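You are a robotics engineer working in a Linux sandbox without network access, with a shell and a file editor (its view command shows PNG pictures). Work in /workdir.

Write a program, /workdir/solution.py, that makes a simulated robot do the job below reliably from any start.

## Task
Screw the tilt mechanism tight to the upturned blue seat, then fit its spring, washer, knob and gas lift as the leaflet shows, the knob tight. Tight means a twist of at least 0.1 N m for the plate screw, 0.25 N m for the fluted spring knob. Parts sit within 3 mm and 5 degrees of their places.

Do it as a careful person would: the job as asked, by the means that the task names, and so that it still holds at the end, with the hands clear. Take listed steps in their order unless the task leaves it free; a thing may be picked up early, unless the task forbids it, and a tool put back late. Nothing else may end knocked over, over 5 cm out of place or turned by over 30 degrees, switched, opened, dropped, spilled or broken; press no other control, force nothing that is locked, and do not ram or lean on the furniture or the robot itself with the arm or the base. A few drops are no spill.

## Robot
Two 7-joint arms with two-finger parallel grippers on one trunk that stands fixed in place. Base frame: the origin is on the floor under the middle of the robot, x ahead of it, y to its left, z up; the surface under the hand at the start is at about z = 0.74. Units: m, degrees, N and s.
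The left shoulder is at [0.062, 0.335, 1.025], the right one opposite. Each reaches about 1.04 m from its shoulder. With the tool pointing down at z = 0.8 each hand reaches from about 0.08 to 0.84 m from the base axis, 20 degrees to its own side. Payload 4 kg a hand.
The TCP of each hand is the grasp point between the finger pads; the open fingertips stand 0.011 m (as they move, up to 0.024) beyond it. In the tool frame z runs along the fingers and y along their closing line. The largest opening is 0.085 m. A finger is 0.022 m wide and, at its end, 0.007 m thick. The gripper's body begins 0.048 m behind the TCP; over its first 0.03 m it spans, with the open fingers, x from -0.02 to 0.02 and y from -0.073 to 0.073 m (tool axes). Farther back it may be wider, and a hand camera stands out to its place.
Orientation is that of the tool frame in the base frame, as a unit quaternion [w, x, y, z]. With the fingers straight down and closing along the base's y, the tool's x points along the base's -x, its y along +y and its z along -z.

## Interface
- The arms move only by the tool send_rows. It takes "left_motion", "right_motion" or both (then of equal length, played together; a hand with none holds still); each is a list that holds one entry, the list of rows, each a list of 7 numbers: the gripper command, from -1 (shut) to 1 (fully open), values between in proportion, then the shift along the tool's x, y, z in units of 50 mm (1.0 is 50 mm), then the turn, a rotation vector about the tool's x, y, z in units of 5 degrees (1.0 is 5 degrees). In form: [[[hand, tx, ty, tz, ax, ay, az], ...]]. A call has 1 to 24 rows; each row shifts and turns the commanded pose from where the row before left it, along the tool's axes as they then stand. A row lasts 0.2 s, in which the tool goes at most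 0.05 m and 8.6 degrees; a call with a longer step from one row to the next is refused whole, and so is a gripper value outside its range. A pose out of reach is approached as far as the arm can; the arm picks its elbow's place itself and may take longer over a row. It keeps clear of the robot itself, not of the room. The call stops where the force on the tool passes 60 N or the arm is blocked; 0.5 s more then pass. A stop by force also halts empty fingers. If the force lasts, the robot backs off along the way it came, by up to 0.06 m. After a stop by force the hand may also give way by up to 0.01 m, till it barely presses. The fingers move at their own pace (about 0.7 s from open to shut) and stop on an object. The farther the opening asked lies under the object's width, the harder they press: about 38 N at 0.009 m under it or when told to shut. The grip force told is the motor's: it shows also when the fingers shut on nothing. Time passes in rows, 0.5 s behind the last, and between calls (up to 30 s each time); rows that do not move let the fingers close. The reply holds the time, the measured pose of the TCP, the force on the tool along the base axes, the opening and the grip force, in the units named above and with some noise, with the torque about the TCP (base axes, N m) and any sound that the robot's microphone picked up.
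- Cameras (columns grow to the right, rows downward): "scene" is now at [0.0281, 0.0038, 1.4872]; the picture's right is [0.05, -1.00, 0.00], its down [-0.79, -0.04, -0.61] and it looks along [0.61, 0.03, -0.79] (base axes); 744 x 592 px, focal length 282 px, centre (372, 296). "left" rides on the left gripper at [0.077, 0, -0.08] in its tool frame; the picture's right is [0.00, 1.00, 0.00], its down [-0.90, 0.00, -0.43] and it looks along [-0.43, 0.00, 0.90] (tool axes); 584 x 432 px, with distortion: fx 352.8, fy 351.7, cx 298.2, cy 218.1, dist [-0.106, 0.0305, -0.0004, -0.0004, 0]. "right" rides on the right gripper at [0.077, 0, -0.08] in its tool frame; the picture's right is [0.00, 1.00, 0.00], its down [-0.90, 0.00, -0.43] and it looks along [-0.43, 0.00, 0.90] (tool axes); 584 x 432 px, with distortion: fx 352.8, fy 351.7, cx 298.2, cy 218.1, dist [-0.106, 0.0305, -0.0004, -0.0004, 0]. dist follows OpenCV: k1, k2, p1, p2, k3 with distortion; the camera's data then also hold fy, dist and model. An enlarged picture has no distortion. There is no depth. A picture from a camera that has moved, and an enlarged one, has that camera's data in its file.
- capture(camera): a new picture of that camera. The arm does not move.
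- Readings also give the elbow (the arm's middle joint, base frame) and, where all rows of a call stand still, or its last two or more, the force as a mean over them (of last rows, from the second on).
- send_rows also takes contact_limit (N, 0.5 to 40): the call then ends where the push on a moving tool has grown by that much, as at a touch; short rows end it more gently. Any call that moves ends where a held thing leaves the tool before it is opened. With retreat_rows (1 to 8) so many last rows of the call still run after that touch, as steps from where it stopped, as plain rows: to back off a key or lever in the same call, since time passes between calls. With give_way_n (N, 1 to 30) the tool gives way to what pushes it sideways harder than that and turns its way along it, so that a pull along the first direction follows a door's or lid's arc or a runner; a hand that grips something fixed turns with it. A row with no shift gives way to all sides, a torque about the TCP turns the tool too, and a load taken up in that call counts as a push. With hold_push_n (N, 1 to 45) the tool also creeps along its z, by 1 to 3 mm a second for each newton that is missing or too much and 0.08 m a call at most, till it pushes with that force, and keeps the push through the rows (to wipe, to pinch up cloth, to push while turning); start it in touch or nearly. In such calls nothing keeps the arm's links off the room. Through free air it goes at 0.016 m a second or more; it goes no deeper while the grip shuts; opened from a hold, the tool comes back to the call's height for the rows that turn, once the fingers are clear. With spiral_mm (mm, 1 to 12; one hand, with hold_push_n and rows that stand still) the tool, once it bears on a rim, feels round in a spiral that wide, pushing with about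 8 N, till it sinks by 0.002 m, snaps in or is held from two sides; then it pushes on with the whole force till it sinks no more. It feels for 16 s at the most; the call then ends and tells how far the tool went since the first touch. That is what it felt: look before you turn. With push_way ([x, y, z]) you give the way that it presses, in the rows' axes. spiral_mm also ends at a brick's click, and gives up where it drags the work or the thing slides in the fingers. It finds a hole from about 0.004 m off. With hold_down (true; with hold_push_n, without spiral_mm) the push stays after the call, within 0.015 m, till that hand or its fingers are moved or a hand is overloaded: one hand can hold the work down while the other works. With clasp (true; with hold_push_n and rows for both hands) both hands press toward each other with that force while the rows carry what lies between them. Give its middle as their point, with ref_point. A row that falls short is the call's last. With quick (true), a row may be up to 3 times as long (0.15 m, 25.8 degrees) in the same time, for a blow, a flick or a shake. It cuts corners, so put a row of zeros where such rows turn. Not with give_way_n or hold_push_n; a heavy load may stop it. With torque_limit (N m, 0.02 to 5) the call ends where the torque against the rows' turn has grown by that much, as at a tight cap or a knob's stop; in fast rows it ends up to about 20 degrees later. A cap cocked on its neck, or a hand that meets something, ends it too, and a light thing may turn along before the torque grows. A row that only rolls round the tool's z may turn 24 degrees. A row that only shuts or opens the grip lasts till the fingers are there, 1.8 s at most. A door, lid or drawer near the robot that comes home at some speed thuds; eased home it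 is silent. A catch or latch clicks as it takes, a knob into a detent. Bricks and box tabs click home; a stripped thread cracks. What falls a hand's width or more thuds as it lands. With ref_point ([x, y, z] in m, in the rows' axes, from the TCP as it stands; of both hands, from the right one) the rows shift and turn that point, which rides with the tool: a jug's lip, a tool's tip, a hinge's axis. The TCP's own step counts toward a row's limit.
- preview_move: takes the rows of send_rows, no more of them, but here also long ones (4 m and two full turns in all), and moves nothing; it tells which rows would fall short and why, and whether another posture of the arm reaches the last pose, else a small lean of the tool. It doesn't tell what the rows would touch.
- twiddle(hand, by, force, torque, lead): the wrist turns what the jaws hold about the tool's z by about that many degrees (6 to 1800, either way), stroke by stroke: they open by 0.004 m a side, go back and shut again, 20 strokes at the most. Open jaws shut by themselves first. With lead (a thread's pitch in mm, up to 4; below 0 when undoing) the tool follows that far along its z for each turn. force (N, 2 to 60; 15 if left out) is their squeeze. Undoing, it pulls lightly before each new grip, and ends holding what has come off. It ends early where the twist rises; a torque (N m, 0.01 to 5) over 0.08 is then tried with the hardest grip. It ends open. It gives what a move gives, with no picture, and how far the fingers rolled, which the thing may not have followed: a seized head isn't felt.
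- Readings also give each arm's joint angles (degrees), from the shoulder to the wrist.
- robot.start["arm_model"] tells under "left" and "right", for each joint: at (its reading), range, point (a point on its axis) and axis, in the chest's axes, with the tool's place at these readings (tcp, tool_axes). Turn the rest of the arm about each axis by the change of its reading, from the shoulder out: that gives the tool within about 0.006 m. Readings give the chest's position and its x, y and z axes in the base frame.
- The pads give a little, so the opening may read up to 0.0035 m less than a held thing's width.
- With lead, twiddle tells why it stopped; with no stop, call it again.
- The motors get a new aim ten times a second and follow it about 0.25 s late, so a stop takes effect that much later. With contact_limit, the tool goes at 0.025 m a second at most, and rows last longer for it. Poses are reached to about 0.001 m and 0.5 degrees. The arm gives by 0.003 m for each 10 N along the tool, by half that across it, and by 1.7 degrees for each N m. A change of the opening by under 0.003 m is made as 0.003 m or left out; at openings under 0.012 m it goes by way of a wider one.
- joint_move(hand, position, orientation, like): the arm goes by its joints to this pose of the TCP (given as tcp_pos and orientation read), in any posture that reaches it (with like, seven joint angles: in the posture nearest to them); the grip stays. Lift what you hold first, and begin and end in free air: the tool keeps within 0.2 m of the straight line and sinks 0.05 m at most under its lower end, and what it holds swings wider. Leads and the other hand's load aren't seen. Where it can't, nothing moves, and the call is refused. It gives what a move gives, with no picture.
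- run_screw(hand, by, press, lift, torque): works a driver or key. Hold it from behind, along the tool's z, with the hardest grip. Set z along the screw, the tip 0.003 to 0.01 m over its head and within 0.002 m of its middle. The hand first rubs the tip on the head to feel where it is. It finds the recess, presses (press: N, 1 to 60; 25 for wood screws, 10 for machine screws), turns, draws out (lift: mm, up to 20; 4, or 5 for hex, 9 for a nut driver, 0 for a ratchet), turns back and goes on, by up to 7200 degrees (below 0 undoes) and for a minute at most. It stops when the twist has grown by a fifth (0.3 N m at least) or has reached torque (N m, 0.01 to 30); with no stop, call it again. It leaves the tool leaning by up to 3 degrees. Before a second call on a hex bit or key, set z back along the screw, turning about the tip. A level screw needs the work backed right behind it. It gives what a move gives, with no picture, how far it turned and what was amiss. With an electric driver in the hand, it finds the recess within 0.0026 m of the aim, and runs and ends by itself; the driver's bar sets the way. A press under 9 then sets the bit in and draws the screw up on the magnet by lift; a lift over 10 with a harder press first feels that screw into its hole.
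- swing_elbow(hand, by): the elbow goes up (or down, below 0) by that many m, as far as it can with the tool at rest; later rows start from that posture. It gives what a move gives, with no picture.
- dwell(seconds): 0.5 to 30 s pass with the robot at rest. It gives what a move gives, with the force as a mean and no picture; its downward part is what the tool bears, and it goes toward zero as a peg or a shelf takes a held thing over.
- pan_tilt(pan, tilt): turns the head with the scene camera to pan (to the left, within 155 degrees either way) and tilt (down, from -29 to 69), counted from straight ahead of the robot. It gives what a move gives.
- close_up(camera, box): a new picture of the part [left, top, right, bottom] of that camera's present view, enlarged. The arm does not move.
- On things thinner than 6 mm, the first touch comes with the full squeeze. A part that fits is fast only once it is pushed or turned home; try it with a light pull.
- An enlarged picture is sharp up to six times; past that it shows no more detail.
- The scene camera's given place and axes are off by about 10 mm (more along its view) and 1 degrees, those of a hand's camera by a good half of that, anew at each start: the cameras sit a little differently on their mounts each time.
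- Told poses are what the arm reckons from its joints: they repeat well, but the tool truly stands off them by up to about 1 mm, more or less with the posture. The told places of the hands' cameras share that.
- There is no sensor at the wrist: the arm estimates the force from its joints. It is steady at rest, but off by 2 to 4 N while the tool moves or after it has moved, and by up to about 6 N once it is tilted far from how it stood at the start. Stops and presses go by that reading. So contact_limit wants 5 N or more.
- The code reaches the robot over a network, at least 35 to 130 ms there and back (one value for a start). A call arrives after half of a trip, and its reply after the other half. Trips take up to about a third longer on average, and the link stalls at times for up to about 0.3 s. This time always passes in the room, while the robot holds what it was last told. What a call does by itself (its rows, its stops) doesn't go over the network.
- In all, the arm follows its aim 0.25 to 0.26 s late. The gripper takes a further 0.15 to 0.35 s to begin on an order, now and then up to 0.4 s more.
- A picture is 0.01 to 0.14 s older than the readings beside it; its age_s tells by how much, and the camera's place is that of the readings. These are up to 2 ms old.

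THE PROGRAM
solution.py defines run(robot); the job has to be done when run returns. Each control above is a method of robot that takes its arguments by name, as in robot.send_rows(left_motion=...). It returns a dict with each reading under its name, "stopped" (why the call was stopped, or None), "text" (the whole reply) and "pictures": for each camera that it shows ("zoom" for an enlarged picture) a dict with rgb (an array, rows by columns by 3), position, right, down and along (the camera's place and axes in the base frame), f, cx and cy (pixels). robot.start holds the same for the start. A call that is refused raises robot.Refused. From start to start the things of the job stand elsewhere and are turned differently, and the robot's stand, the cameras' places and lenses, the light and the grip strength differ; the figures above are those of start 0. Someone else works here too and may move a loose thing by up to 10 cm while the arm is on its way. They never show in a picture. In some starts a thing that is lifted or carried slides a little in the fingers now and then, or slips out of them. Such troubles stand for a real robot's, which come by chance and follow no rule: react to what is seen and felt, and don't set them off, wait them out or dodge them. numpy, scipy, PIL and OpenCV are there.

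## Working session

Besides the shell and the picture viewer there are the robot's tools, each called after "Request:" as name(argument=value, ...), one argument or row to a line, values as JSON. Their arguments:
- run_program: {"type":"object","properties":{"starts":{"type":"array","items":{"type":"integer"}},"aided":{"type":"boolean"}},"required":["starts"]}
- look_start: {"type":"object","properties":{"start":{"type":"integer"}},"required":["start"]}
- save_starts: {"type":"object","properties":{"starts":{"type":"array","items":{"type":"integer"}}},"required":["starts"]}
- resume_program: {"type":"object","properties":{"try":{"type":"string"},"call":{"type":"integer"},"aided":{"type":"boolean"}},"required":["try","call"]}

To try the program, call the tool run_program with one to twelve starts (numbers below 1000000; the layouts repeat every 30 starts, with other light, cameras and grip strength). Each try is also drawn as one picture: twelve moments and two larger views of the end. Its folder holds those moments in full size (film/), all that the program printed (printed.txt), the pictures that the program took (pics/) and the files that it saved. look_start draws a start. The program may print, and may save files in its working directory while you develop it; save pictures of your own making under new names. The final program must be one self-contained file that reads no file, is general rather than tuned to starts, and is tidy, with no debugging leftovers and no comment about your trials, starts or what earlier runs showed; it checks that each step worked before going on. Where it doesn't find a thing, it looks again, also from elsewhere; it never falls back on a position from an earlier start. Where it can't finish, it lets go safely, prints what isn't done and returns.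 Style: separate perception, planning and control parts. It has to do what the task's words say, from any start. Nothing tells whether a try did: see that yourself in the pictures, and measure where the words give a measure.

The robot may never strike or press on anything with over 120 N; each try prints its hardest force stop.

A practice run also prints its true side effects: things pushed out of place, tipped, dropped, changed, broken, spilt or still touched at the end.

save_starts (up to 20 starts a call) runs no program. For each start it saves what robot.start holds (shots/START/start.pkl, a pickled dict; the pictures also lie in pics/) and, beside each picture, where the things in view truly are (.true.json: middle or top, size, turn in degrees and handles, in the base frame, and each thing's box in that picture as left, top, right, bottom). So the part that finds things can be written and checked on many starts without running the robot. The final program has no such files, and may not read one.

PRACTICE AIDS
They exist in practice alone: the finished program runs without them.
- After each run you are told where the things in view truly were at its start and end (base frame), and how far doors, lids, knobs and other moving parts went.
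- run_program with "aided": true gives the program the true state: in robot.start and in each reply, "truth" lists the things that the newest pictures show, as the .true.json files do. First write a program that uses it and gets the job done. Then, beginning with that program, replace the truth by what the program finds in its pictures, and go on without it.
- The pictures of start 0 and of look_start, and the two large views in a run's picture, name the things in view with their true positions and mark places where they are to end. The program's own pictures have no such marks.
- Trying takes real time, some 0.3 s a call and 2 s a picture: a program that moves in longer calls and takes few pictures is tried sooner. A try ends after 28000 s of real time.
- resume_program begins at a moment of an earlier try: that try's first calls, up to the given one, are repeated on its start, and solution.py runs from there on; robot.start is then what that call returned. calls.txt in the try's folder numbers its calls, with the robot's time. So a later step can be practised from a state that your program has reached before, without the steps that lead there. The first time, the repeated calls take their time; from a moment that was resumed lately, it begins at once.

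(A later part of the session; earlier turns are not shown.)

```bash
cd /workdir && cat src/b3_models.py src/b4_find.py
```

```text
# ---- The kinds of things. Each has its frame's origin at its foot and z pointing up. ----

class Kind:
    """What is known of a kind of thing: its shape, its edges and its colours.

    details(eye) gives edges beyond those of the solids, all of which count unless edged says
    which; marks lists (points, feature, weight) for a rough search by colour. A round thing may
    lean at any of the tilts, and lies on a flat at one of the rests; mask names a feature that
    gives its silhouette.
    """

    def __init__(self, name, shape, spacing, marks=(), details=None, edged=None, width=0.0,
                 tilts=(0,), rests=(0,), mask=None):
        self.name, self.shape, self.spacing, self.width = name, shape, spacing * MM, width * MM
        self.tilts, self.rests, self.mask = tilts, rests, mask
        self.marks = [(np.array(points) * MM, feature, weight) for points, feature, weight in marks]
        self.details, self.edged = details, shape if edged is None else edged
        self.skin = skin(shape, 2 * self.spacing)
        low, high = self.skin.min(0), self.skin.max(0)
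        self.length, self.middle = high[2], level([0, 0], (low[2] + high[2]) / 2)
        self.radius = norm(self.skin - self.middle).max()

    def outline(self, eye):
        """The edges that are seen from an eye placed in the thing's own frame."""
        parts = [solid_edges(solid, eye, self.spacing) for solid in self.edged]
        parts += [self.details(eye)] if self.details else []
        outline = np.vstack(parts)
        return outline[~hidden(self.shape, outline[:, :3], eye)]


def circle(radius, z, count=8):
    return [radius * heading(a) + z * UP for a in np.arange(count) * 360 / count]


def lattice(xs, ys, zs):
    return list(itertools.product(xs, ys, zs))


def face_rings(*rings, count=16):
    """Details that are circles about the axis, given as (radius, height) in mm."""
    return lambda eye: np.vstack([ring(z * MM * UP, radius * MM, count) for radius, z in rings])


PLATE_THICKNESS, KNOB_PITCH = 0.003, 0.00125
HOLES = np.array([[50, 87.5, 0], [72, -87.5, 0], [-50, 87.5, 0], [-72, -87.5, 0]]) * MM
PLATE_HALF = np.array([[61.5, 101.7], [63.5, 72.5], [39.5, 42.2], [39.5, -32.5],
                       [84.6, -72.2], [84.6, -101.7]]) * MM
RACK_HOLES = np.array(lattice([-75], (-66, -22, 22, 66), [9])) * MM
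SOCKET_TOP, STUD_TOP = np.array([0, 32.3, 56]) * MM, np.array([0, -53.6, 98]) * MM


def hole_edges(eye, centre=np.zeros(3), count=10):
    """What is seen of a hole in the plate: all of its top and the far half of its foot."""
    return np.vstack([ring(centre + 2.7 * MM * UP, 0.004, 2 * count),
                      ring(centre + 0.3 * MM * UP, 0.004, count, 0, bearing(eye - centre) + 100, 160)])


def all_hole_edges(eye, count=10):
    return np.vstack([hole_edges(eye, hole, count) for hole in HOLES])


def stud_edges(eye):
    return np.vstack([flanks(STUD_TOP, 0.004, 0.048, STUD_TOP[2] - 0.002, eye, 10),
                      ring(STUD_TOP, 0.003, 8, 0, bearing(eye - STUD_TOP) + 100, 160)])


def plate_edges(eye, count=10, spacing=0.006):
    parts = [all_hole_edges(eye, count)]
    corners = np.vstack([PLATE_HALF, PLATE_HALF[::-1] * [-1, 1]])
    for a, b in zip(corners, np.roll(corners, -1, 0)):
        facing = np.dot([a[1] - b[1], b[0] - a[0]], eye[:2] - a) > 0
        z = 0 if facing else PLATE_THICKNESS
        parts.append(line(level(a, z), level(b, z), int(norm(b - a) / spacing) + 1))
    return np.vstack(parts)


def mechanism_edges(eye):
    return np.vstack([plate_edges(eye, 4), stud_edges(eye),
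                      ring(SOCKET_TOP, 0.0195, 12), ring(SOCKET_TOP, 0.0165, 12)])


def corner_edges(eye, hole, empty=True):
    """The plate's edges near a hole, and the hole itself if it is empty."""
    plate = plate_edges(eye, 0, 0.006 if empty else 0.002)
    return np.vstack([hole_edges(eye, hole, 10 * empty), plate[norm(plate[:, :3] - hole) < 0.026]])


def socket_edges(eye):
    return np.vstack([ring(SOCKET_TOP, 0.0195, 24), ring(SOCKET_TOP, 0.0165, 24),
                      flanks(SOCKET_TOP, 0.0195, 0.034, 0.054, eye, 6)])


def head_edges(eye):
    """The bright top of an upright screw, seen steeply."""
    return ring(0.0228 * UP, 0.0054, 32, -1)


def bore_edges(centre=np.zeros(3), count=16):
    return ring(centre - 0.65 * MM * UP, 0.0034, count, 1)


def insert_edges(eye):
    return np.vstack([part for hole in HOLES for part in (ring(hole, 0.0068, 16), bore_edges(hole))])


def bit_edges(eye):
    return flanks(np.zeros(3), 0.9 * MM, 0.3 * MM, 6.5 * MM, eye, 8, 2.9 * MM)


def rack_edges(eye):
    return np.vstack([ring(hole, 3.15 * MM, 6, 1) for hole in RACK_HOLES])


NOTHING = joined()

SEAT = Kind(
    "seat", block(-174, 174, -192, 192, -55, -0.3, 100), 20,
    [(lattice((-120, 0, 120), (-140, -50, 50, 140), [0]), "grey", 1.0),
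     (lattice([-172], (-100, -50, 0, 50), [-25]), "blue", 0.3),
     (lattice((-200, 200), (-90, 0, 90), [-30]) + lattice((-90, 0, 90), (-215, 215), [-30]),
      "grey", -0.6)],
    insert_edges, NOTHING)
MECHANISM = Kind(
    "tilt mechanism",
    joined(block(-63, 63, 70, 101.5, 0, 2.7), block(-39, 39, -72, 72, 0, 2.7),
           block(-84, 84, -101.5, -70, 0, 2.7), block(-26, 26, -71, 67, 0, 28, 5),
           drum(19.3, 20, 55.8, 0, 32.3), drum(11.4, 20, 36, 0, -53.6),
           drum(3.8, 20, 97.8, 0, -53.6), block(26, 125, 32, 42, 10, 34),
           block(118, 166, 21, 53, 18, 38)), 6,
    [(lattice((-50, 0, 50), [88], [3]) + lattice((-70, -30, 30, 70), [-85], [3])
      + lattice((-25, 25), (-40, 0, 40), [15]) + [[142, 37, 32]], "black", 1.0),
     (lattice((-65, 65), (-15, 15), [0]) + lattice((-40, 40), (-113, 113), [0])
      + [[-100, -85, 0], [100, -85, 0], [-80, 88, 0], [80, 88, 0]], "black", -1.0)],
    mechanism_edges, NOTHING, width=58)
DECOYS = joined(MECHANISM.shape[[4, 5, 6]], *(drum(4, 0, 3, *hole[:2] / MM) for hole in HOLES))
PARTS_BOARD = Kind(
    "parts board",
    joined(block(-100, 100, -100, 100, -9, -0.5), block(-89.5, -60.5, -88, 88, -5, 8.7, 2),
           drum(10.5, -5, 8, -10, 60), drum(9, -5, 9, -10, -60), drum(3, -5, 18, -10, -60)), 10,
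    [(lattice((-88, -45, 25, 88), (-88, -30, 30, 88), [0]), "brown", 1.0),
     (lattice((-115, 115), (-60, 0, 60), [-9]) + lattice((-60, 0, 60), (-115, 115), [-9]),
      "brown", -1.0)],
    rack_edges, block(-100, 100, -100, 100, -9, -0.5))
DRIVER = Kind(
    "electric driver",
    joined(drum(0.5, 0, 8), drum(3, 7, 23), drum(3.2, 22, 95), drum(14, 97, 120),
           block(-17, 17, -21, 21, 112, 221, 5), block(-27, 17, -4, 4, 97, 107)), 5,
    [(lattice((-20, 20), (-12, 12), (130, 165, 205)), "blue", 1.0),
     (lattice([-26], [0], (99, 105)), "red", 0.7), (lattice([0], (-32, 32), (95, 110)), "red", -0.3),
     (lattice([-35], (-40, -10, 20), (15, 50)), "brown", 0.6),
     (lattice([-35], [70], (15, 40)), "brown", -0.3)],
    bit_edges, width=43)
GAS_LIFT = Kind(
    "gas lift", joined(drum(13.2, 0, 110), drum(24.5, 107.5, 245)), 6,
    [(circle(12, 115, 4) + circle(12, 175, 4) + circle(12, 235, 4), "black", 1.0),
     (circle(55, 130) + circle(55, 210) + circle(20, 290, 4) + circle(20, 45, 4), "black", -1.0)],
    width=50)
SCREW = Kind(
    "screw", joined(drum(2.1, 0, 3), drum(2.85, 1, 21), drum(5.45, 20, 22.9), drum(3.6, 21, 24)), 1.3,
    [(circle(3, 12, 4), "metal", 1.0), (circle(19, 12), "metal", -0.6)],
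    width=11, tilts=(0, 17, 35, 52, 67, 82, 97, 112, 180), rests=(81.3, 180), mask="metal")
SPRING = Kind(
    "spring", joined(drum(14.6, 0, 41.5), drum(17, 2.3, 39.2)), 4,
    [(circle(12, 21), "metal", 0.8), (circle(9, 21), "white", -0.5),
     (circle(36, 21), "metal", -0.8), (circle(36, 21), "white", 0.3)],
    face_rings((12, 0), (12, 41.5)), width=35, tilts=(0, 18, 36, 54, 72, 90), rests=(0, 90))
WASHER = Kind(
    "washer", drum(20.1, 0, 6.5), 3.5,
    [(circle(13, 6), "white", 1.0), (circle(27, 6), "white", -1.0)],
    face_rings((4.3, 0), (4.3, 6.5), count=12), width=40, tilts=(0, 14, 28, 45, 65))
KNOB = Kind(
    "knob", joined(drum(18.5, 0, 20), drum(25.8, 14.5, 44.3)), 4,
    [(circle(14, 28) + [[0, 0, 28]], "black", 1.0), (circle(42, 28), "black", -1.0)],
    face_rings((11.2, 44.4)), width=54, tilts=(0, 18, 54, 72, 90, 108, 162, 180), rests=(0, 180))

# How many there are of each small part, and how deep the tall things stand in their holders.
LOOSE_PARTS = {SCREW: 4, SPRING: 1, WASHER: 1, KNOB: 1}
HOLDERS = {DRIVER: 0.064, GAS_LIFT: 0.040}
# What stands round the things that are looked for, each in that thing's frame.
SURROUNDINGS = {
    SEAT: joined(block(210, 420, -220, 220, -55, 215), block(240, 500, -600, 600, -55, 70)),
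    MECHANISM: block(-95, 235, -115, 115, -9, -0.5),
    GAS_LIFT: drum(26, 0, 40),
    DRIVER: joined(block(-37, 37, -140, 54, -6, 64), drum(18, 64, 192, 0, -86))}


class Thing:
    """One thing of a kind, where it was last seen."""

    def __init__(self, kind, pose):
        self.kind, self.pose = kind, pose
        self.sure = self.fitted = False
        self.failed, self.moves = [], 0

    @property
    def shape(self):
        return moved(self.kind.shape, self.pose)

    @property
    def middle(self):
        return self.pose(self.kind.middle)


# ---- Finding things: by colour first, then by their edges ----

def colour_score(views, kind, places, rotation):
    """How well the pictures' colours suit the thing with its origin at each of the places."""
    total = 0
    for points, feature, weight in kind.marks:
        spots = places[..., None, :] + points @ rotation.T
        value = seen = 0
        for view in views:
            uv = view.project(spots)
            inside = view.inside(uv)
            value = value + (sample(view.feature(feature, places.mean((0, 1))), uv) * inside).sum(-1)
            seen = seen + inside.sum(-1)
        total = total + weight * value / np.maximum(seen, 0.7 * len(points) * (weight > 0) + 1e-6)
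    return total


def likely_poses(views, kind, places, rotations, count=1, apart=3):
    """The best places of a grid by colour, each with its best rotation and its score."""
    scores = np.array([colour_score(views, kind, places, rotation) for rotation in rotations])
    best = scores.max(0)
    peaks = np.argwhere(best >= ndimage.maximum_filter(best, 2 * apart + 1))
    chosen = []
    for i, j in sorted(peaks.tolist(), key=lambda cell: -best[tuple(cell)]):
        if len(chosen) < count and all(max(abs(i - a), abs(j - b)) > apart for a, b in chosen):
            chosen.append((i, j))
    return [(Pose(places[i, j], rotations[scores[:, i, j].argmax()]), float(best[i, j]))
            for i, j in chosen]


def try_poses(views, outline, poses, offsets, cell):
    """Each pose at the one of the offsets where its outline meets most edges, best first."""
    totals = np.zeros((len(poses), len(offsets)))
    normals = np.array([heading(22.5 * k)[:2] for k in range(8)])
    for view in views:
        outlines = [placed(outline(pose.inverse()(view.eye)), pose) for pose in poses]
        anchor = view.middle_of(outlines[0][:, :3])
        pitch = view.pixels(cell, anchor)
        shifts = np.round((view.project(anchor + offsets) - view.project(anchor)) / pitch).astype(int)
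        traces = [trace(view, lines) for lines in outlines]
        cells = [np.round(uv.clip(-view.size, 2 * view.size) / pitch).astype(int) for uv, _, _ in traces]
        low = np.vstack(cells).min(0) + shifts.min(0)
        size = np.vstack(cells).max(0) + shifts.max(0) + 1 - low
        uv = (np.stack(np.indices(size), -1) + low) * pitch
        steps = [np.tanh(view.contrast(uv, normal, False, 0.45 * pitch) / 0.15) for normal in normals]
        merit = np.array([steps[k] - 0.5 * steps[k - 4] for k in range(8)])
        windows = np.lib.stride_tricks.sliding_window_view(merit, np.ptp(shifts, axis=0) + 1, (1, 2))
        for total, at, (_, normal, _) in zip(totals, cells, traces):
            ways = np.round(np.degrees(np.arctan2(normal[:, 1], normal[:, 0])) / 22.5).astype(int)
            scores = windows[(ways % 8, *(at + shifts.min(0) - low).T)].sum(0)
            total += scores[tuple((shifts - shifts.min(0)).T)] / np.sqrt(len(at))
    order = np.argsort(-totals.max(1))
    return [poses[k].shifted(offsets[totals[k].argmax()]) for k in order]


def edge_merit(view, lines, width, full):
    """For each sample of outlines, how much better the edges run along it than across it."""
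    uv, normal, _ = trace(view, lines)
    along, square = (np.tanh(view.contrast(uv, way, False, width) / full)
                     for way in (normal, normal[..., ::-1] * [1, -1]))
    return along - 0.5 * square


def try_shifts(views, outline, pose, offsets, cell):
    """The pose at the one of the offsets where its outline, in true perspective, meets most edges."""
    total = 0
    for view in views:
        lines = placed(outline(pose.inverse()(view.eye)), pose)
        width = 0.45 * view.pixels(cell, view.middle_of(lines[:, :3]))
        shifted = lines + np.pad(offsets, ((0, 0), (0, 6)))[:, None]
        total = total + edge_merit(view, shifted, width, 0.15).sum(1)
    return pose.shifted(offsets[total.argmax()])


def box_offsets(half, pitch):
    ticks = [np.arange(-round(h / pitch), round(h / pitch) + 1) * pitch for h in half]
    return np.array(list(itertools.product(*ticks)))


def fit_pose(views, outline, pose, spread, reaches, pivot=None):
    """Refines a pose within a spread (mm and degrees, about the pivot's axes) and reaches (mm)."""
    pivot = pivot or pose
    inner = pivot.inverse() @ pose
    local = {view: placed(outline(pose.inverse()(view.eye)), inner) for view in views}
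    spread = np.maximum(spread, 1e-3) * np.repeat([MM, np.radians(1)], 3)
    x, _ = fit_outline(views, lambda x, view: placed(local[view], pivot.nudged(x)),
                       np.zeros(6), spread, np.array(reaches) * MM, 0.15)
    return pivot.nudged(x) @ inner


def evidence(views, outline, pose, blur):
    """How much better the edges run along the outline than across it: mean and weighted sum."""
    merits = []
    for view in views:
        lines = placed(outline(pose.inverse()(view.eye)), pose)
        width = view.pixels(blur, view.middle_of(lines[:, :3]))
        merits.append(edge_merit(view, lines, width, 0.12)[view.shows(lines[:, :3])])
    merits = np.concatenate(merits)
    return merits.sum() / max(len(merits), 20), merits.sum() / np.sqrt(max(len(merits), 20))


def leaning(kind, middle, axis):
    """The pose of a round thing from its middle and its axis."""
    rotation = swing(UP, axis)
    return Pose(middle - rotation @ kind.middle, rotation)


def axes_at(tilts, step):
    """Directions at the given tilts from upright, about step degrees apart."""
    counts = [max(round(360 * np.sin(np.radians(tilt)) / step), 1) for tilt in tilts]
    return [turn(UP, 360 * k / count) @ turn(Y, tilt) @ UP
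            for tilt, count in zip(tilts, counts) for k in range(count)]


def above(kind, height):
    """The outline of a thing that stands in a holder of that height."""
    def outline(eye):
        whole = kind.outline(eye)
        return whole[whole[:, 2] > height]
    return outline


def find_level(views, kind, guess, half, yaw, outline=None, by_colour=True):
    """The pose of a thing that stands level near the guess, and its evidence."""
    outline, pose, cell = outline or kind.outline, guess, 2 * MM
    if by_colour and kind is not SEAT:
        rotations = [turn(UP, a) @ guess.R for a in np.linspace(-yaw, yaw, 2 * (yaw // 5) + 1)]
        pose = likely_poses(views, kind, grid(guess.p, half, half, 2 * cell), rotations)[0][0]
        half, yaw = 0.024, min(yaw, 8)
    step = np.degrees(1.5 * cell / norm(kind.skin[:, :2]).max())
    angles = np.linspace(-yaw, yaw, 2 * round(yaw / step) + 1)
    poses = [pose.turned(turn(UP, a), pose.p) for a in angles]
    pose = try_poses(views, outline, poses, box_offsets([half, half, 0], cell), cell)[0]
    results = []
    for pose in (pose, try_shifts(views, outline, pose, box_offsets([0.036, 0.036, 0], cell), cell)):
        for reaches in ([4, 2.5], [1.5, 1]):
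            pose = fit_pose(views, outline, pose, [5, 5, 1, 0, 0, min(yaw, 3)], reaches)
        pose = Pose(level(pose.p, guess.p[2]), turn(UP, pose.yaw))
        results.append((pose, evidence(views, outline, pose, 1.0 * MM)[0]))
    return max(results, key=lambda result: result[1])


def find_flat(views, guess, outline, finer=None):
    """The exact pose of the seat or the plate from close views, and its evidence."""
    pose = guess
    for half in (0.012, 0.003):
        poses = [pose.turned(turn(UP, a), pose.p) for a in np.linspace(-350, 350, 13) * half]
        pose = try_poses(views, outline, poses, box_offsets([half, half, 0], MM), MM)[0]
    for model, reaches in ((outline, [2, 1, 0.6]), (finer or outline, [0.6, 0.45, 0.35])):
        pose = fit_pose(views, model, pose, [3, 3, 0, 0, 0, 1], reaches)
    return (Pose(level(pose.p, guess.p[2]), turn(UP, pose.yaw)),
            evidence(views, outline, pose, 0.25 * MM)[0])


def find_near(views, outline, pose, half, cell):
    """The pose, shifted by up to half (mm along the base's axes) onto the edges, and its evidence."""
    if not views:
        return pose, 0.0
    pose = try_shifts(views, outline, pose, box_offsets(np.array(half) * MM, cell * MM), cell * MM)
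    pose = fit_pose(views, outline, pose, np.r_[np.minimum(half, 1.5), 0, 0, 0],
                    cell * np.array([1.6, 1, 0.6]), Pose(pose.p))
    return pose, evidence(views, outline, pose, 0.3 * cell * MM)[0]


def find_hole(views, mechanism, hole, empty=True):
    """The plate's pose near one of its holes; the height comes from the weave of the seat."""
    points = grid(mechanism(hole), 0.045, 0.045, 0.7 * MM).reshape(-1, 3)
    points = points[distance(moved(MECHANISM.shape, mechanism), points) > 0.008]
    for view in views:
        points = points[view.shows(points)]
    rises = np.arange(-30, 31) * 0.1 * MM
    if len(views) == 2 and len(points) > 300:
        a, b = (view.weave(points + rises[:, None, None] * UP) for view in views)
        match = (a * b).sum(1) / (norm(a) * norm(b) + 1e-9)
        mechanism = mechanism.shifted(rises[match.argmax()] * UP * (match.max() > 0.25))
    if not empty:
        views = [view.without(moved(drum(7.5, 3, 14), Pose(mechanism(hole)))) for view in views]
    return find_near(views, lambda eye: corner_edges(eye, hole, empty), mechanism, [8, 8, 0], 0.8)


def find_weave(bare_views, bare_seat, views, mechanism):
    """The seat's pose under the mechanism, from how its weave lay round the near holes, or None."""
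    pitch, reach, bores = 0.2 * MM, 100, []

    def overlap(a, b):
        middle = tuple(slice(n // 2 - reach, n // 2 + reach + 1) for n in a.shape)
        return signal.correlate(b, a, "same", "fft")[middle]

    for bare, view, hole in zip(bare_views, views, HOLES[2:]):
        patch = grid(hole, 0.045, 0.045, pitch)
        old = bare.weave(bare_seat(patch)).astype(float)
        new = view.without(grown(moved(MECHANISM.shape, mechanism), 2 * MM)).weave(mechanism(patch))
        power = overlap(old ** 2, 1.0 * (new != 0)) * overlap(1.0 * (old != 0), new ** 2)
        match = overlap(old, new) / np.sqrt(np.maximum(power, 0.1 * power.max() + 1e-9))
        if match.max() < 0.56:
            return None
        shift = pitch * (np.array(np.unravel_index(match.argmax(), match.shape)) - reach)
        bores.append(mechanism(hole + level(shift, 0)))
    axes = turn(UP, bearing(bores[0] - bores[1]) - bearing(HOLES[2] - HOLES[3]))
    return Pose(np.mean(bores, 0) - axes @ HOLES[2:].mean(0), axes)


def find_stud(views, mechanism):
    return find_near(views, stud_edges, mechanism, [8, 8, 1.6], 0.8)


def find_socket(views, mechanism):
    return find_near(views, socket_edges, mechanism, [8, 8, 1.6], 0.8)


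def settle(views, masks, kind, pose, spread, outline=None, pivot=None):
    """Fits a round thing, first to its silhouette: the pose, its evidence and how much is seen."""
    outline, step = outline or kind.outline, kind.spacing / MM
    for pictures, reaches in ((masks, [1.2, 0.7]), (masks, [0.45]), (views, [0.5, 0.4, 0.27])):
        pose = fit_pose(pictures, outline, pose, spread, step * np.array(reaches),
                        Pose(pose(kind.middle if pivot is None else pivot)))
    fine = evidence(views, outline, pose, 0.12 * kind.spacing)
    coarse = evidence(masks, outline, pose, 0.27 * kind.spacing)
    return pose, (fine[0] + coarse[0]) / 2, (fine[1] + coarse[1]) / 2


def at_tilt(kind, pose, tilt):
    """The pose of a round thing with the same middle and heading at another tilt."""
    return leaning(kind, pose(kind.middle), turn(UP, bearing(pose.axis)) @ turn(Y, tilt) @ UP)


def sunk(kind, pose, ground):
    """How far the thing reaches under the ground, its outermost millimetres not counted."""
    points = pose(kind.skin)
    under = np.min([ground(points + offset) for offset in circle(1.5 * MM, 0, 4)], 0)
    return (under - points[:, 2]).max()


def credit(views, kind, pose, ground):
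    """From 0 to 1, whether a thing that has a mask stands out of the ground and fills it."""
    if not kind.mask:
        return 1.0
    points = pose(np.linspace(0.08, 0.92, 11)[:, None] * kind.length * UP)
    points = points[points[:, 2] > ground(points)]
    values = [sample(view.feature(kind.mask, pose.p), view.project(points[view.shows(points)]))
              for view in views if len(points) and view.shows(points).any()]
    filled = sum(map(np.sum, values)) / max(sum(map(len, values)), 3 * len(views))
    return ramp(filled, 0.7, 0.95) * ramp(sunk(kind, pose, ground), 0.016, 0.011)


def distinct(poses, count, degrees):
    chosen = []
    for pose in poses:
        if len(chosen) < count and all(angle(pose.axis, other.axis) > degrees for other in chosen):
            chosen.append(pose)
    return chosen


def find_round(views, kind, middle, ground, holes=()):
    """The best pose of a round thing with its middle near a point, and its evidence.

    Poses that rest plainly on the ground, or in one of the rack's holes, count for more than
    free ones, and those that reach under the ground for less.
    """
    masks = [view.of_feature(kind.mask, middle) for view in views] if kind.mask else views
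    poses = [leaning(kind, middle, axis) for axis in axes_at(kind.tilts, 15)]
    cell, play = min(0.8 * kind.spacing, 2 * MM), 2 * kind.spacing / MM
    poses = try_poses(masks, kind.outline, poses, box_offsets([0.008, 0.008, 0.012], cell), cell)
    free = [settle(views, masks, kind, pose, [play] * 3 + [8] * 3) for pose in distinct(poses, 6, 14)]
    free.sort(key=lambda result: -result[2])
    results = [(pose, merit, amount * (1 - 0.3 * ramp(sunk(kind, pose, ground), 2 * MM, 8 * MM)))
               for pose, merit, amount in free]
    for rest in kind.rests:
        for pose in [pose for pose, _, _ in free if abs(pose.tilt - rest) < 25][:2]:
            pose = at_tilt(kind, pose, rest)
            pose = pose.shifted((np.median(ground(pose(kind.skin))) - pose(kind.skin)[:, 2].min()) * UP)
            pose, merit, amount = settle(views, masks, kind, pose, [play, play, 0.4, 0, 0, 8])
            results.append((pose, merit, amount * (1.08 if sunk(kind, pose, ground) < 2 * MM else 0.9)))
    for hole in holes:
        if norm((hole - middle)[:2]) < 0.015:
            head = above(kind, 0.009)
            pose = try_poses(masks, head, [Pose(hole - 0.009 * UP)], box_offsets([3 * MM, 3 * MM, 0], cell), cell)[0]
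            pose, merit, amount = settle(views, masks, kind, pose, [1.5, 1.5, 0.4, 2, 2, 0], head, 0.021 * UP)
            results.append((pose, merit, 1.05 * amount))
    shares = [credit(views, kind, pose, ground) for pose, _, _ in results]
    best = int(np.argmax([share * amount for share, (_, _, amount) in zip(shares, results)]))
    return results[best][0], shares[best] * results[best][1]


def find_held(view, kind, pose, pivot):
    """The pose of a held thing that may have slid or swung; its y is the jaws' closing line."""
    cell = min(0.8 * kind.spacing, 1.5 * MM)
    step = np.degrees(2 * cell / kind.length)
    poses = [pose.turned(turn(pose.R[:, 1], a * step) @ turn(pose.R[:, 0], b * step), pose(pivot))
             for a in range(-5, 6) for b in (range(-2, 3) if kind is SCREW else [0])]
    slide = unit(np.cross(pose.R[:, 1], pose(pivot) - view.eye))
    offsets = np.arange(-6, 7)[:, None] * cell * slide
    others = distinct(try_poses([view], kind.outline, poses, offsets, cell), 4, 0.9 * step)
    doubts = [0.0] + [0.06 + 0.004 * angle(other.axis, pose.axis) for other in others]
    results = []
    for fitted, doubt in zip([pose, *others], doubts):
        for reaches in ([1.5, 1.0], [0.6, 0.4]):
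            fitted = fit_pose([view], kind.outline, fitted, [0.18, 0.08, 0.18, 0.25, 0.4, 0],
                              cell / MM * np.array(reaches), fitted @ Pose(pivot))
        results.append((fitted, evidence([view], kind.outline, fitted, 0.2 * cell)[0] - doubt))
    return max(results, key=lambda result: result[1])
```

```bash
cd /workdir && cat src/c2_world.py src/c3_grips.py
```

```text
class World:
    """The things that have been found, and what stands round them."""

    def __init__(self):
        self.things = []
        self.fixtures = {"table": block(250, 1400, -1200, 1200, 0, TABLE / MM)}

    def add(self, kind, pose):
        self.things.append(Thing(kind, pose))
        return self.things[-1]

    def surround(self, thing):
        self.fixtures[thing.kind.name] = moved(SURROUNDINGS[thing.kind], thing.pose)

    def all(self, kind):
        return [thing for thing in self.things if thing.kind is kind]

    def obstacles(self, *ignored):
        return joined(*self.fixtures.values(), *(t.shape for t in self.things if t not in ignored))

    def screens(self, decoys=True):
        """What is known and might be mistaken for a small part."""
        parts = [moved(DECOYS, thing.pose) for thing in self.all(MECHANISM) if decoys]
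        parts += [thing.shape for thing in self.things if (thing.sure or thing.fitted)
                  and (thing.kind in LOOSE_PARTS or decoys and thing.kind in HOLDERS)]
        return grown(joined(*parts), 1.5 * MM if decoys else 0.5 * MM)

    def shift_work(self, change):
        """Moves the seat and all that is fitted to it."""
        for thing in self.things:
            if thing.fitted:
                thing.pose = change @ thing.pose

    def ground(self, points):
        """The height of whatever a small thing would rest on."""
        firm = (SEAT, MECHANISM, PARTS_BOARD)
        return height_at(self.obstacles(*(t for t in self.things if t.kind not in firm)), points)

    def free_spots(self, thing, count=3):
        """Level places round the parts board with nothing near them, the roomiest first."""
        board = self.all(PARTS_BOARD)[0].pose
        spots = board(grid(np.array([0.015, -0.07, 0]), 0.075, 0.15, 0.015).reshape(-1, 3))
        spots[:, 2] = self.ground(spots)
        rim = spots[:, None] + np.array(circle(thing.kind.radius + 0.02, 0, 12))
        spots = spots[np.ptp(self.ground(rim), axis=1) < MM]
        space = sum(np.minimum(distance(self.obstacles(thing), spots + height * UP), height)
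                    for height in (0.03, 0.06, 0.1))
        chosen = []
        for spot in spots[np.argsort(0.05 * norm(spots - board.p) - space)]:
            if len(chosen) < count and all(norm(spot - other) > 0.05 for other in chosen):
                chosen.append(spot)
        return chosen


@functools.cache
def hand_cloud(opening):
    """Points on the hand in the tool frame, each with the gap that it should keep."""
    pads, links = finger_shapes(opening)
    parts = [(pads, 4, 0.0), (links, 8, 2.0), (HAND_BODY[1:2], 25, 10.0),
             (np.delete(HAND_BODY, 1, 0), 14, 6.0)]
    return np.vstack([np.insert(skin(shape, spacing * MM), 3, gap * MM, 1)
                      for shape, spacing, gap in parts])


def laden_cloud(opening, kind=None, held=None):
    """The hand's points together with those of what it holds."""
    cloud = hand_cloud(round(opening, 3))
    return cloud if kind is None else np.vstack([cloud, np.insert(held(kind.skin), 3, 0, 1)])


def room(obstacles, cloud, pose):
    """The gap that a cloud has to spare at the pose, up to 30 mm."""
    points = pose(cloud[:, :3])
    extent = np.einsum("nij,nj->ni", np.abs(obstacles[:, 3:12].reshape(-1, 3, 3)),
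                       obstacles[:, 12:15]) + 0.04
    near = ((obstacles[:, :3] + extent > points.min(0))
            & (obstacles[:, :3] - extent < points.max(0))).all(1)
    return min(float((distance(obstacles[near], points) - cloud[:, 3]).min()), 0.03)


def in_sight(camera, points):
    """Whether the points lie well within a hand camera's picture."""
    local = camera.inverse()(points)
    return (np.abs(local[:, :2]) < local[:, 2:] * [0.68, 0.5]).all()


def between(poses, spacing, degrees):
    """Poses along straight moves through the given ones, those included."""
    yield poses[0]
    for a, b in zip(poses, poses[1:]):
        count = int((np.array(a.gap(b)) / (spacing, degrees)).max()) + 1
        yield from (a.toward(b, (k + 1) / count) for k in range(count))


def twist(a, b):
    """The turn about the vertical that brings the axes of a nearest to those of b."""
    change = b.R @ a.R.T
    return bearing([change[0, 0] + change[1, 1], change[1, 0] - change[0, 1]])


def straightened(tool):
    """The same tool pose with the fingers straight down."""
    return Pose(tool.p, tool_axes(twist(Pose(R=tool_axes(0, 0)), tool), 0))


def sweep(points, a, b, degrees):
    """Poses along the points that go from a's axes to b's by that turn about the vertical."""
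    lengths = np.r_[0, np.cumsum(norm(np.diff(points, axis=0)) + 1e-6)]
    corners = lengths / lengths[-1]
    shares = np.unique(np.r_[corners, np.linspace(0, 1, int(abs(degrees) / 40) + 2)].round(4))
    unturned = Pose(b.p, turn(UP, -degrees) @ b.R)
    return [Pose([np.interp(share, corners, coordinate) for coordinate in np.transpose(points)],
                 turn(UP, share * degrees) @ a.toward(unturned, share).R) for share in shares]


def routes(obstacles, cloud, start, goal):
    """Ways from start to goal that rise, cross as low as is clear and come down."""
    short = twist(start, goal)
    turns = [short] + [short - 360 * np.sign(short)] * int(abs(short) > 60)
    near = norm(start.p - goal.p) < 0.07 and abs(short) < 20
    heights = min(start.p[2], goal.p[2]) + np.arange(0, 0.45, 0.02)
    for degrees, clearance in itertools.product(turns, [0.004] if near else [0.022, 0.009]):
        for z, back in itertools.product(heights, (None, 0.0, 0.035)):
            points = [level(pose.p, max(pose.p[2], z)) for pose in (start, goal)]
            if back is not None:
                x = min(start.p[0], goal.p[0]) - back
                points[1:1] = [np.array([x, *point[1:]]) for point in points]
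            crossing = sweep(points, start, goal, degrees)
            if all(room(obstacles, cloud, pose) >= clearance for pose in between(crossing, 0.02, 8)):
                yield crossing + [goal]
                break


class Reach:
    """What one arm can do."""

    ENOUGH = 7.0

    def __init__(self, kinematics):
        self.kinematics = kinematics

    def strain(self, pose):
        """Nought where the arm reaches easily, 1 at the ends of its range."""
        stretch = self.kinematics.stretch(pose)
        return max((stretch - 0.62) / 0.1, (0.36 - stretch) / 0.1, 0.0)

    def follows(self, posture, poses):
        return self.kinematics.follow(posture, poses)[1][0] > self.ENOUGH

    def postures_for(self, poses, near=None):
        """Unlike postures at the first pose from which the arm can go through all, best first."""
        if max(self.strain(pose) for pose in poses) > 1:
            return []
        postures = self.kinematics.postures(poses[0])
        postures = postures[self.kinematics.comfort(postures) > self.ENOUGH]
        if len(postures) == 0:
            return []
        comfort = self.kinematics.follow(postures, poses)[1]
        change = 0 if near is None else np.degrees(np.abs(postures - near).max(1))
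        wrist_flipped = postures[:, 5] < 0
        chosen = []
        for k in np.argsort(change / 40 + 12 * wrist_flipped - np.minimum(comfort, 25)):
            if comfort[k] > self.ENOUGH and all(np.abs(postures[k] - q).max() > 1 for q in chosen):
                chosen.append(postures[k])
        return chosen[:4]

    def attains(self, pose, rise):
        """Whether the arm can come from high up to over the pose, and down to it."""
        return bool(self.postures_for([self.transit(pose), pose.shifted(rise * UP), pose]))

    def toward(self, point):
        return bearing(point - self.kinematics.shoulder)

    def transit(self, pose, height=1.11):
        """The same axes high over everything, where the arm may change its posture."""
        wrist = self.kinematics.shoulder + 0.42 * heading(self.toward(pose.p))
        return Pose(level(wrist + self.kinematics.hand_length * pose.axis, height), pose.R)

    def halts(self, start, goal):
        """Tool poses, each with its posture, in small steps from one posture to another."""
        count = int(np.degrees(np.abs(goal - start).max()) / 28) + 1
        postures = np.linspace(start, goal, count + 1)[1:]
        return list(zip(map(Pose, *self.kinematics.forward(postures)[:2]), postures))

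    def glimpses(self, obstacles, cloud, mount, carried, points, tool):
        """Two tool poses near the given one from which the points are seen past what is carried."""
        away = -unit(level(tool.R @ mount.p, 0))
        options = itertools.product((0, 0.015, 0.03, 0.045, 0.06, -0.02, -0.04, -0.06),
                                    (0, 0.015, 0.03, 0.05),
                                    ((20, -20), (12, -12), (35, 5), (-35, -5), (32, -32),
                                     (46, -46), (75, 42), (-75, -42)))
        for back, up, sides in sorted(options, key=lambda o: abs(o[0]) + 1.2 * o[1]
                                      + MM * norm(np.subtract(o[2], (20, -20)))):
            poses = [tool.shifted(back * away + up * UP + side * MM * tool.R[:, 1]) for side in sides]
            if all(in_sight(pose @ mount, points) and self.strain(pose) < 1
                   and room(obstacles, cloud, pose) > 0.003
                   and not hidden(joined(obstacles, moved(carried, pose)), points, pose(mount.p)).any()
                   for pose in poses):
                return poses
        return []

    def stands(self, obstacles, screens, cloud, mount, point, size, least, offsets, pitches):
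        """Tool poses from which the camera sees the point, at offsets (sideways, back) in m."""
        options = itertools.product(enumerate(pitches), (0, 30, -30, 60, -60, 100, -100, 180),
                                    (0.0, 0.03, 0.06, 0.1))
        for (_, pitch), yaw, more in sorted(
                options, key=lambda o: o[0][0] * 0.6 + abs(o[1]) / 50 + o[2] / 0.035):
            yaw += self.toward(point) + 180 * (pitches[0] < 0)
            axes = tool_axes(yaw, pitch)
            middle = Pose(point - axes @ mount(UP * (least + more)), axes)
            poses = [middle.shifted(side * axes[:, 1] + back * heading(yaw)) for side, back in offsets]
            eyes = [(pose @ mount).p for pose in poses]
            if (max(self.strain(pose) for pose in poses) < 1
                    and all(room(obstacles, cloud, pose) > 0.012 for pose in between(poses, 0.03, 9))
                    and not any(hidden(screens, point[None] + size * unit(eye - point), eye)[0]
                                for eye in eyes)
                    and self.postures_for(poses)):
                return poses
        raise Failure("there is no place to look from")


# ---- Grips, and how to take a round thing from one pose to another ----

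class Grip:
    """A way to hold a thing: the tool's pose in its frame, and the point that the pads pinch."""

    def __init__(self, pivot, axes, inset, width, aside=0.0, play=10.0, cost=0.0):
        self.pivot, self.cost = np.array(pivot, float) * MM, cost
        self.width, self.opening = width * MM, min((width + play) * MM, WIDEST)
        pinch = np.array([aside * MM, 0, pad_rear(self.width) + PAD_LENGTH - inset * MM])
        self.tool = Pose(self.pivot - axes @ pinch, axes)


MECHANISM_GRIPS = [Grip([0, -15, 13], tool_axes(-90, pitch), 4.5, 58, play=18, cost=pitch / 60)
                   for pitch in (12, 19, 26)]
DRIVER_GRIP = Grip([0, 0, 132], tool_axes(0, 45), 16, 42, play=28)
LIFT_GRIP = Grip([0, 0, 131], tool_axes(0, 45), 12, 49, play=30)


@functools.cache
def fitting_grips(kind):
    """Grips that leave the foot free to go into a hole or over the stud."""
    pitches = [0] + [sign * pitch for pitch in (15, 25, 30, 35, 41, 47, 53) for sign in (1, -1)]
    if kind is SCREW:
        return [Grip([0, 0, 21.6], tool_axes(0, pitch), 3.0, 11, aside, play, cost + 0.1 * bool(aside))
                for pitch in pitches if pitch >= -15
                for aside in (0, 7.5, -7.5) for play, cost in ((10, 0), (5, 0.5))]
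    height, inset = {SPRING: (31, 10), WASHER: (3.5, 2.6), KNOB: (30, 11)}[kind]
    return [Grip([0, 0, height], tool_axes(0, pitch), inset, kind.width / MM, aside, 14, abs(aside) / 20)
            for pitch in pitches for aside in ((0, 7, -7) if kind is WASHER else (0,))]


@functools.cache
def loose_grips(kind):
    """Grips that serve to lay a thing down somewhere else."""
    pitches = [sign * pitch for pitch in (45, 60, 75, 90, 110, 135, 160) for sign in (1, -1)]
    if kind is not SCREW:
        return [Grip(kind.middle / MM + (kind is KNOB) * 8 * UP, tool_axes(0, pitch),
                     2.6 if kind is WASHER else 8, kind.width / MM, 0, 14) for pitch in pitches]
    sideways = [Grip([0, 0, height], turn(X, skew) @ tool_axes(0, pitch), inset, width, aside, play,
                     cost + abs(skew) / 15)
                for height, inset, width in ((21.6, 3.2, 11), (10, 2.2, 6)) for pitch in pitches
                for aside in (0, 7.5, -7.5) for play, cost in ((10, 0), (5, 0.5))
                for skew in ((0, 20, -20) if abs(pitch) in (75, 90) else (0,))]
    lengthwise = [Grip([0, 0, 12], turn(X, roll) @ tool_axes(yaw + skew, 0), 3.4, 24.5, aside, 7,
                       1.5 + abs(skew) / 15 + abs(aside) / 10)
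                  for roll in (81, 100, 62) for yaw in (0, 180) for skew in (0, 16, -16)
                  for aside in (0, 6, -6, 8.5, -8.5)]
    return lengthwise + [grip for grip in sideways if room(
        kind.shape, laden_cloud(grip.opening), grip.tool) > MM and (grip.width > 0.01 or room(
            kind.shape, laden_cloud(grip.width + 3 * MM), grip.tool) > 0)]


def turned_round(pose, step=15):
    """A round thing's pose at all turns about its axis, starting with its y level."""
    side = np.cross(UP, pose.axis) if 3 < pose.tilt < 177 else np.cross(pose.axis, X)
    side = unit(side)
    axes = np.column_stack([np.cross(side, pose.axis), side, pose.axis])
    return [Pose(pose.p, axes @ turn(UP, a)) for a in range(0, 360, step)]


def alike(thing):
    """The poses that a round thing may be taken to have; some are the same either way up."""
    poses = [thing.pose]
    if thing.kind in (SPRING, WASHER):
        poses.append(thing.pose.turned(turn(thing.pose.R[:, 0], 180), thing.middle))
    return poses


def hand_poses(reach, obstacles, grip, poses, count):
    """The best few (cost, tool pose) for a grip on a thing at any of the poses."""
    axes = np.array([pose.R for pose in poses]) @ grip.tool.R
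    leans, rolls = np.degrees([np.arccos(np.clip(-axes[:, 2, 2], -1, 1)),
                               np.arcsin(np.clip(np.abs(axes[:, 2, 1]), 0, 1))])
    options = []
    for k in np.flatnonzero((leans < 63) & (rolls < 35)):
        tool = poses[k] @ grip.tool
        strain = reach.strain(tool)
        if strain < 1:
            options.append((grip.cost / 2 + (leans[k] / 45) ** 2 + (rolls[k] / 15) ** 2 + strain ** 2,
                            tool))
    cloud, found = laden_cloud(grip.opening), []
    for cost, tool in sorted(options, key=lambda option: option[0]):
        spare = room(obstacles, cloud, tool.shifted(1.2 * MM * UP))
        if spare > 0 and all(room(obstacles, cloud, tool.shifted(z * UP)) > 0 for z in (0.012, 0.035)):
            found.append((cost + 1.5 / (1 + spare / MM), tool))
            if len(found) == count:
                break
    return found


Transfer = collections.namedtuple("Transfer", "cost side thing grip take leave")


def plan_transfer(reaches, world, things, grips, goals, rise, limit=np.inf):
    """The cheapest way to take one of the things to one of the goals, or None.

    rise is how far over the goal the thing has to arrive. Grips that have failed cost more.
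    """
    leaves, options = {}, []
    for (side, reach), thing in itertools.product(reaches.items(), things):
        obstacles = world.obstacles(thing)
        poses = [pose for start in alike(thing) for pose in turned_round(start)]
        for grip in grips:
            takes = hand_poses(reach, obstacles, grip, poses, 4)
            if takes and (side, grip) not in leaves:
                leaves[side, grip] = hand_poses(reach, obstacles, grip, goals, 6)
            doubt = 0.4 * len(thing.failed) + 1.5 * thing.failed.count(grip)
            options += [Transfer(doubt + first + second + abs(twist(take, leave)) / 300,
                                 side, thing, grip, take, leave)
                        for first, take in takes for second, leave in leaves[side, grip]]
    attains = functools.cache(lambda side, pose, rise: reaches[side].attains(pose, rise))
    for option in sorted(options, key=lambda option: option.cost):
        if (option.cost < limit and attains(option.side, option.take, 0.035)
                and attains(option.side, option.leave, rise)):
            return option
    return None


def resting_poses(reach, world, thing):
    """Poses at free spots from which a thing is easily taken up again."""
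    kind, poses = thing.kind, []
    tilt = 90 if kind is not SCREW else np.clip(thing.pose.tilt - 55, 81, None)
    for spot in world.free_spots(thing):
        if kind is not SCREW and thing.pose.tilt < 120:
            poses += turned_round(Pose(spot))
            continue
        for yaw in (0, 35, -35):
            pose = leaning(kind, spot, turn(UP, reach.toward(spot) + 180 + yaw) @ turn(Y, tilt) @ UP)
            poses += turned_round(pose.shifted((spot[2] + MM - pose(kind.skin)[:, 2].min()) * UP))
    return poses


def plan_fitting(reaches, world, things, goal, rise):
    """The next move toward having one of the things at the goal (or None), and whether it is the last.

    A thing that cannot go there directly is first laid down where it can be taken better.
    """
    kind = things[0].kind
    direct = plan_transfer(reaches, world, things, fitting_grips(kind), turned_round(goal), rise)
    if direct and direct.cost < 4.5 + direct.thing.moves:
        return direct, True
    plans = [plan_transfer(reaches, world, [thing], loose_grips(kind) + fitting_grips(kind),
                           resting_poses(reaches["right"], world, thing), 0.012)
             for thing in things if thing.moves <= min(other.moves for other in things) + 1]
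    if any(plans):
        return min(filter(None, plans), key=lambda plan: plan.cost + plan.thing.moves), False
    return direct, True


def plan_turn(reach, obstacles, grip, poses, rise, wishes=()):
    """The easiest tool pose for a grip on a thing at any of the poses that meets most wishes."""
    best = None
    for _, tool in hand_poses(reach, obstacles, grip, poses, 14):
        if reach.attains(tool, rise):
            met = [bool(wish(tool)) for wish in wishes]
            if all(met):
                return tool
            if best is None or met > best[0]:
                best = met, tool
    if best is None:
        raise Failure("the place is out of reach")
    return best[1]


def plan_stroke(reaches, obstacles, knob):
    """The arm, the grip and the tool poses of a long clockwise stroke round the knob's axis."""
    for pitch, span in ((0, 150), (-12, 120), (-20, 120), (12, 90), (-28, 90), (20, 60), (-36, 60)):
        grip = Grip([0, 0, 30], tool_axes(0, pitch), 11, 53, play=15)
        strokes = [(side, [Pose(knob, turn(UP, first - a)) @ grip.tool for a in range(0, span + 1, 30)])
                   for side in reaches for first in range(0, 360, 20)]
        strokes.sort(key=lambda stroke: max(map(reaches[stroke[0]].strain, stroke[1])))
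        for side, poses in strokes:
            if (max(map(reaches[side].strain, poses)) < 0.9
                    and all(room(obstacles, laden_cloud(grip.opening), pose) > 0 for pose in poses)
                    and reaches[side].postures_for([poses[0].shifted(0.04 * UP), *poses])):
                return side, grip, poses
    raise Failure("the knob is out of reach")
```

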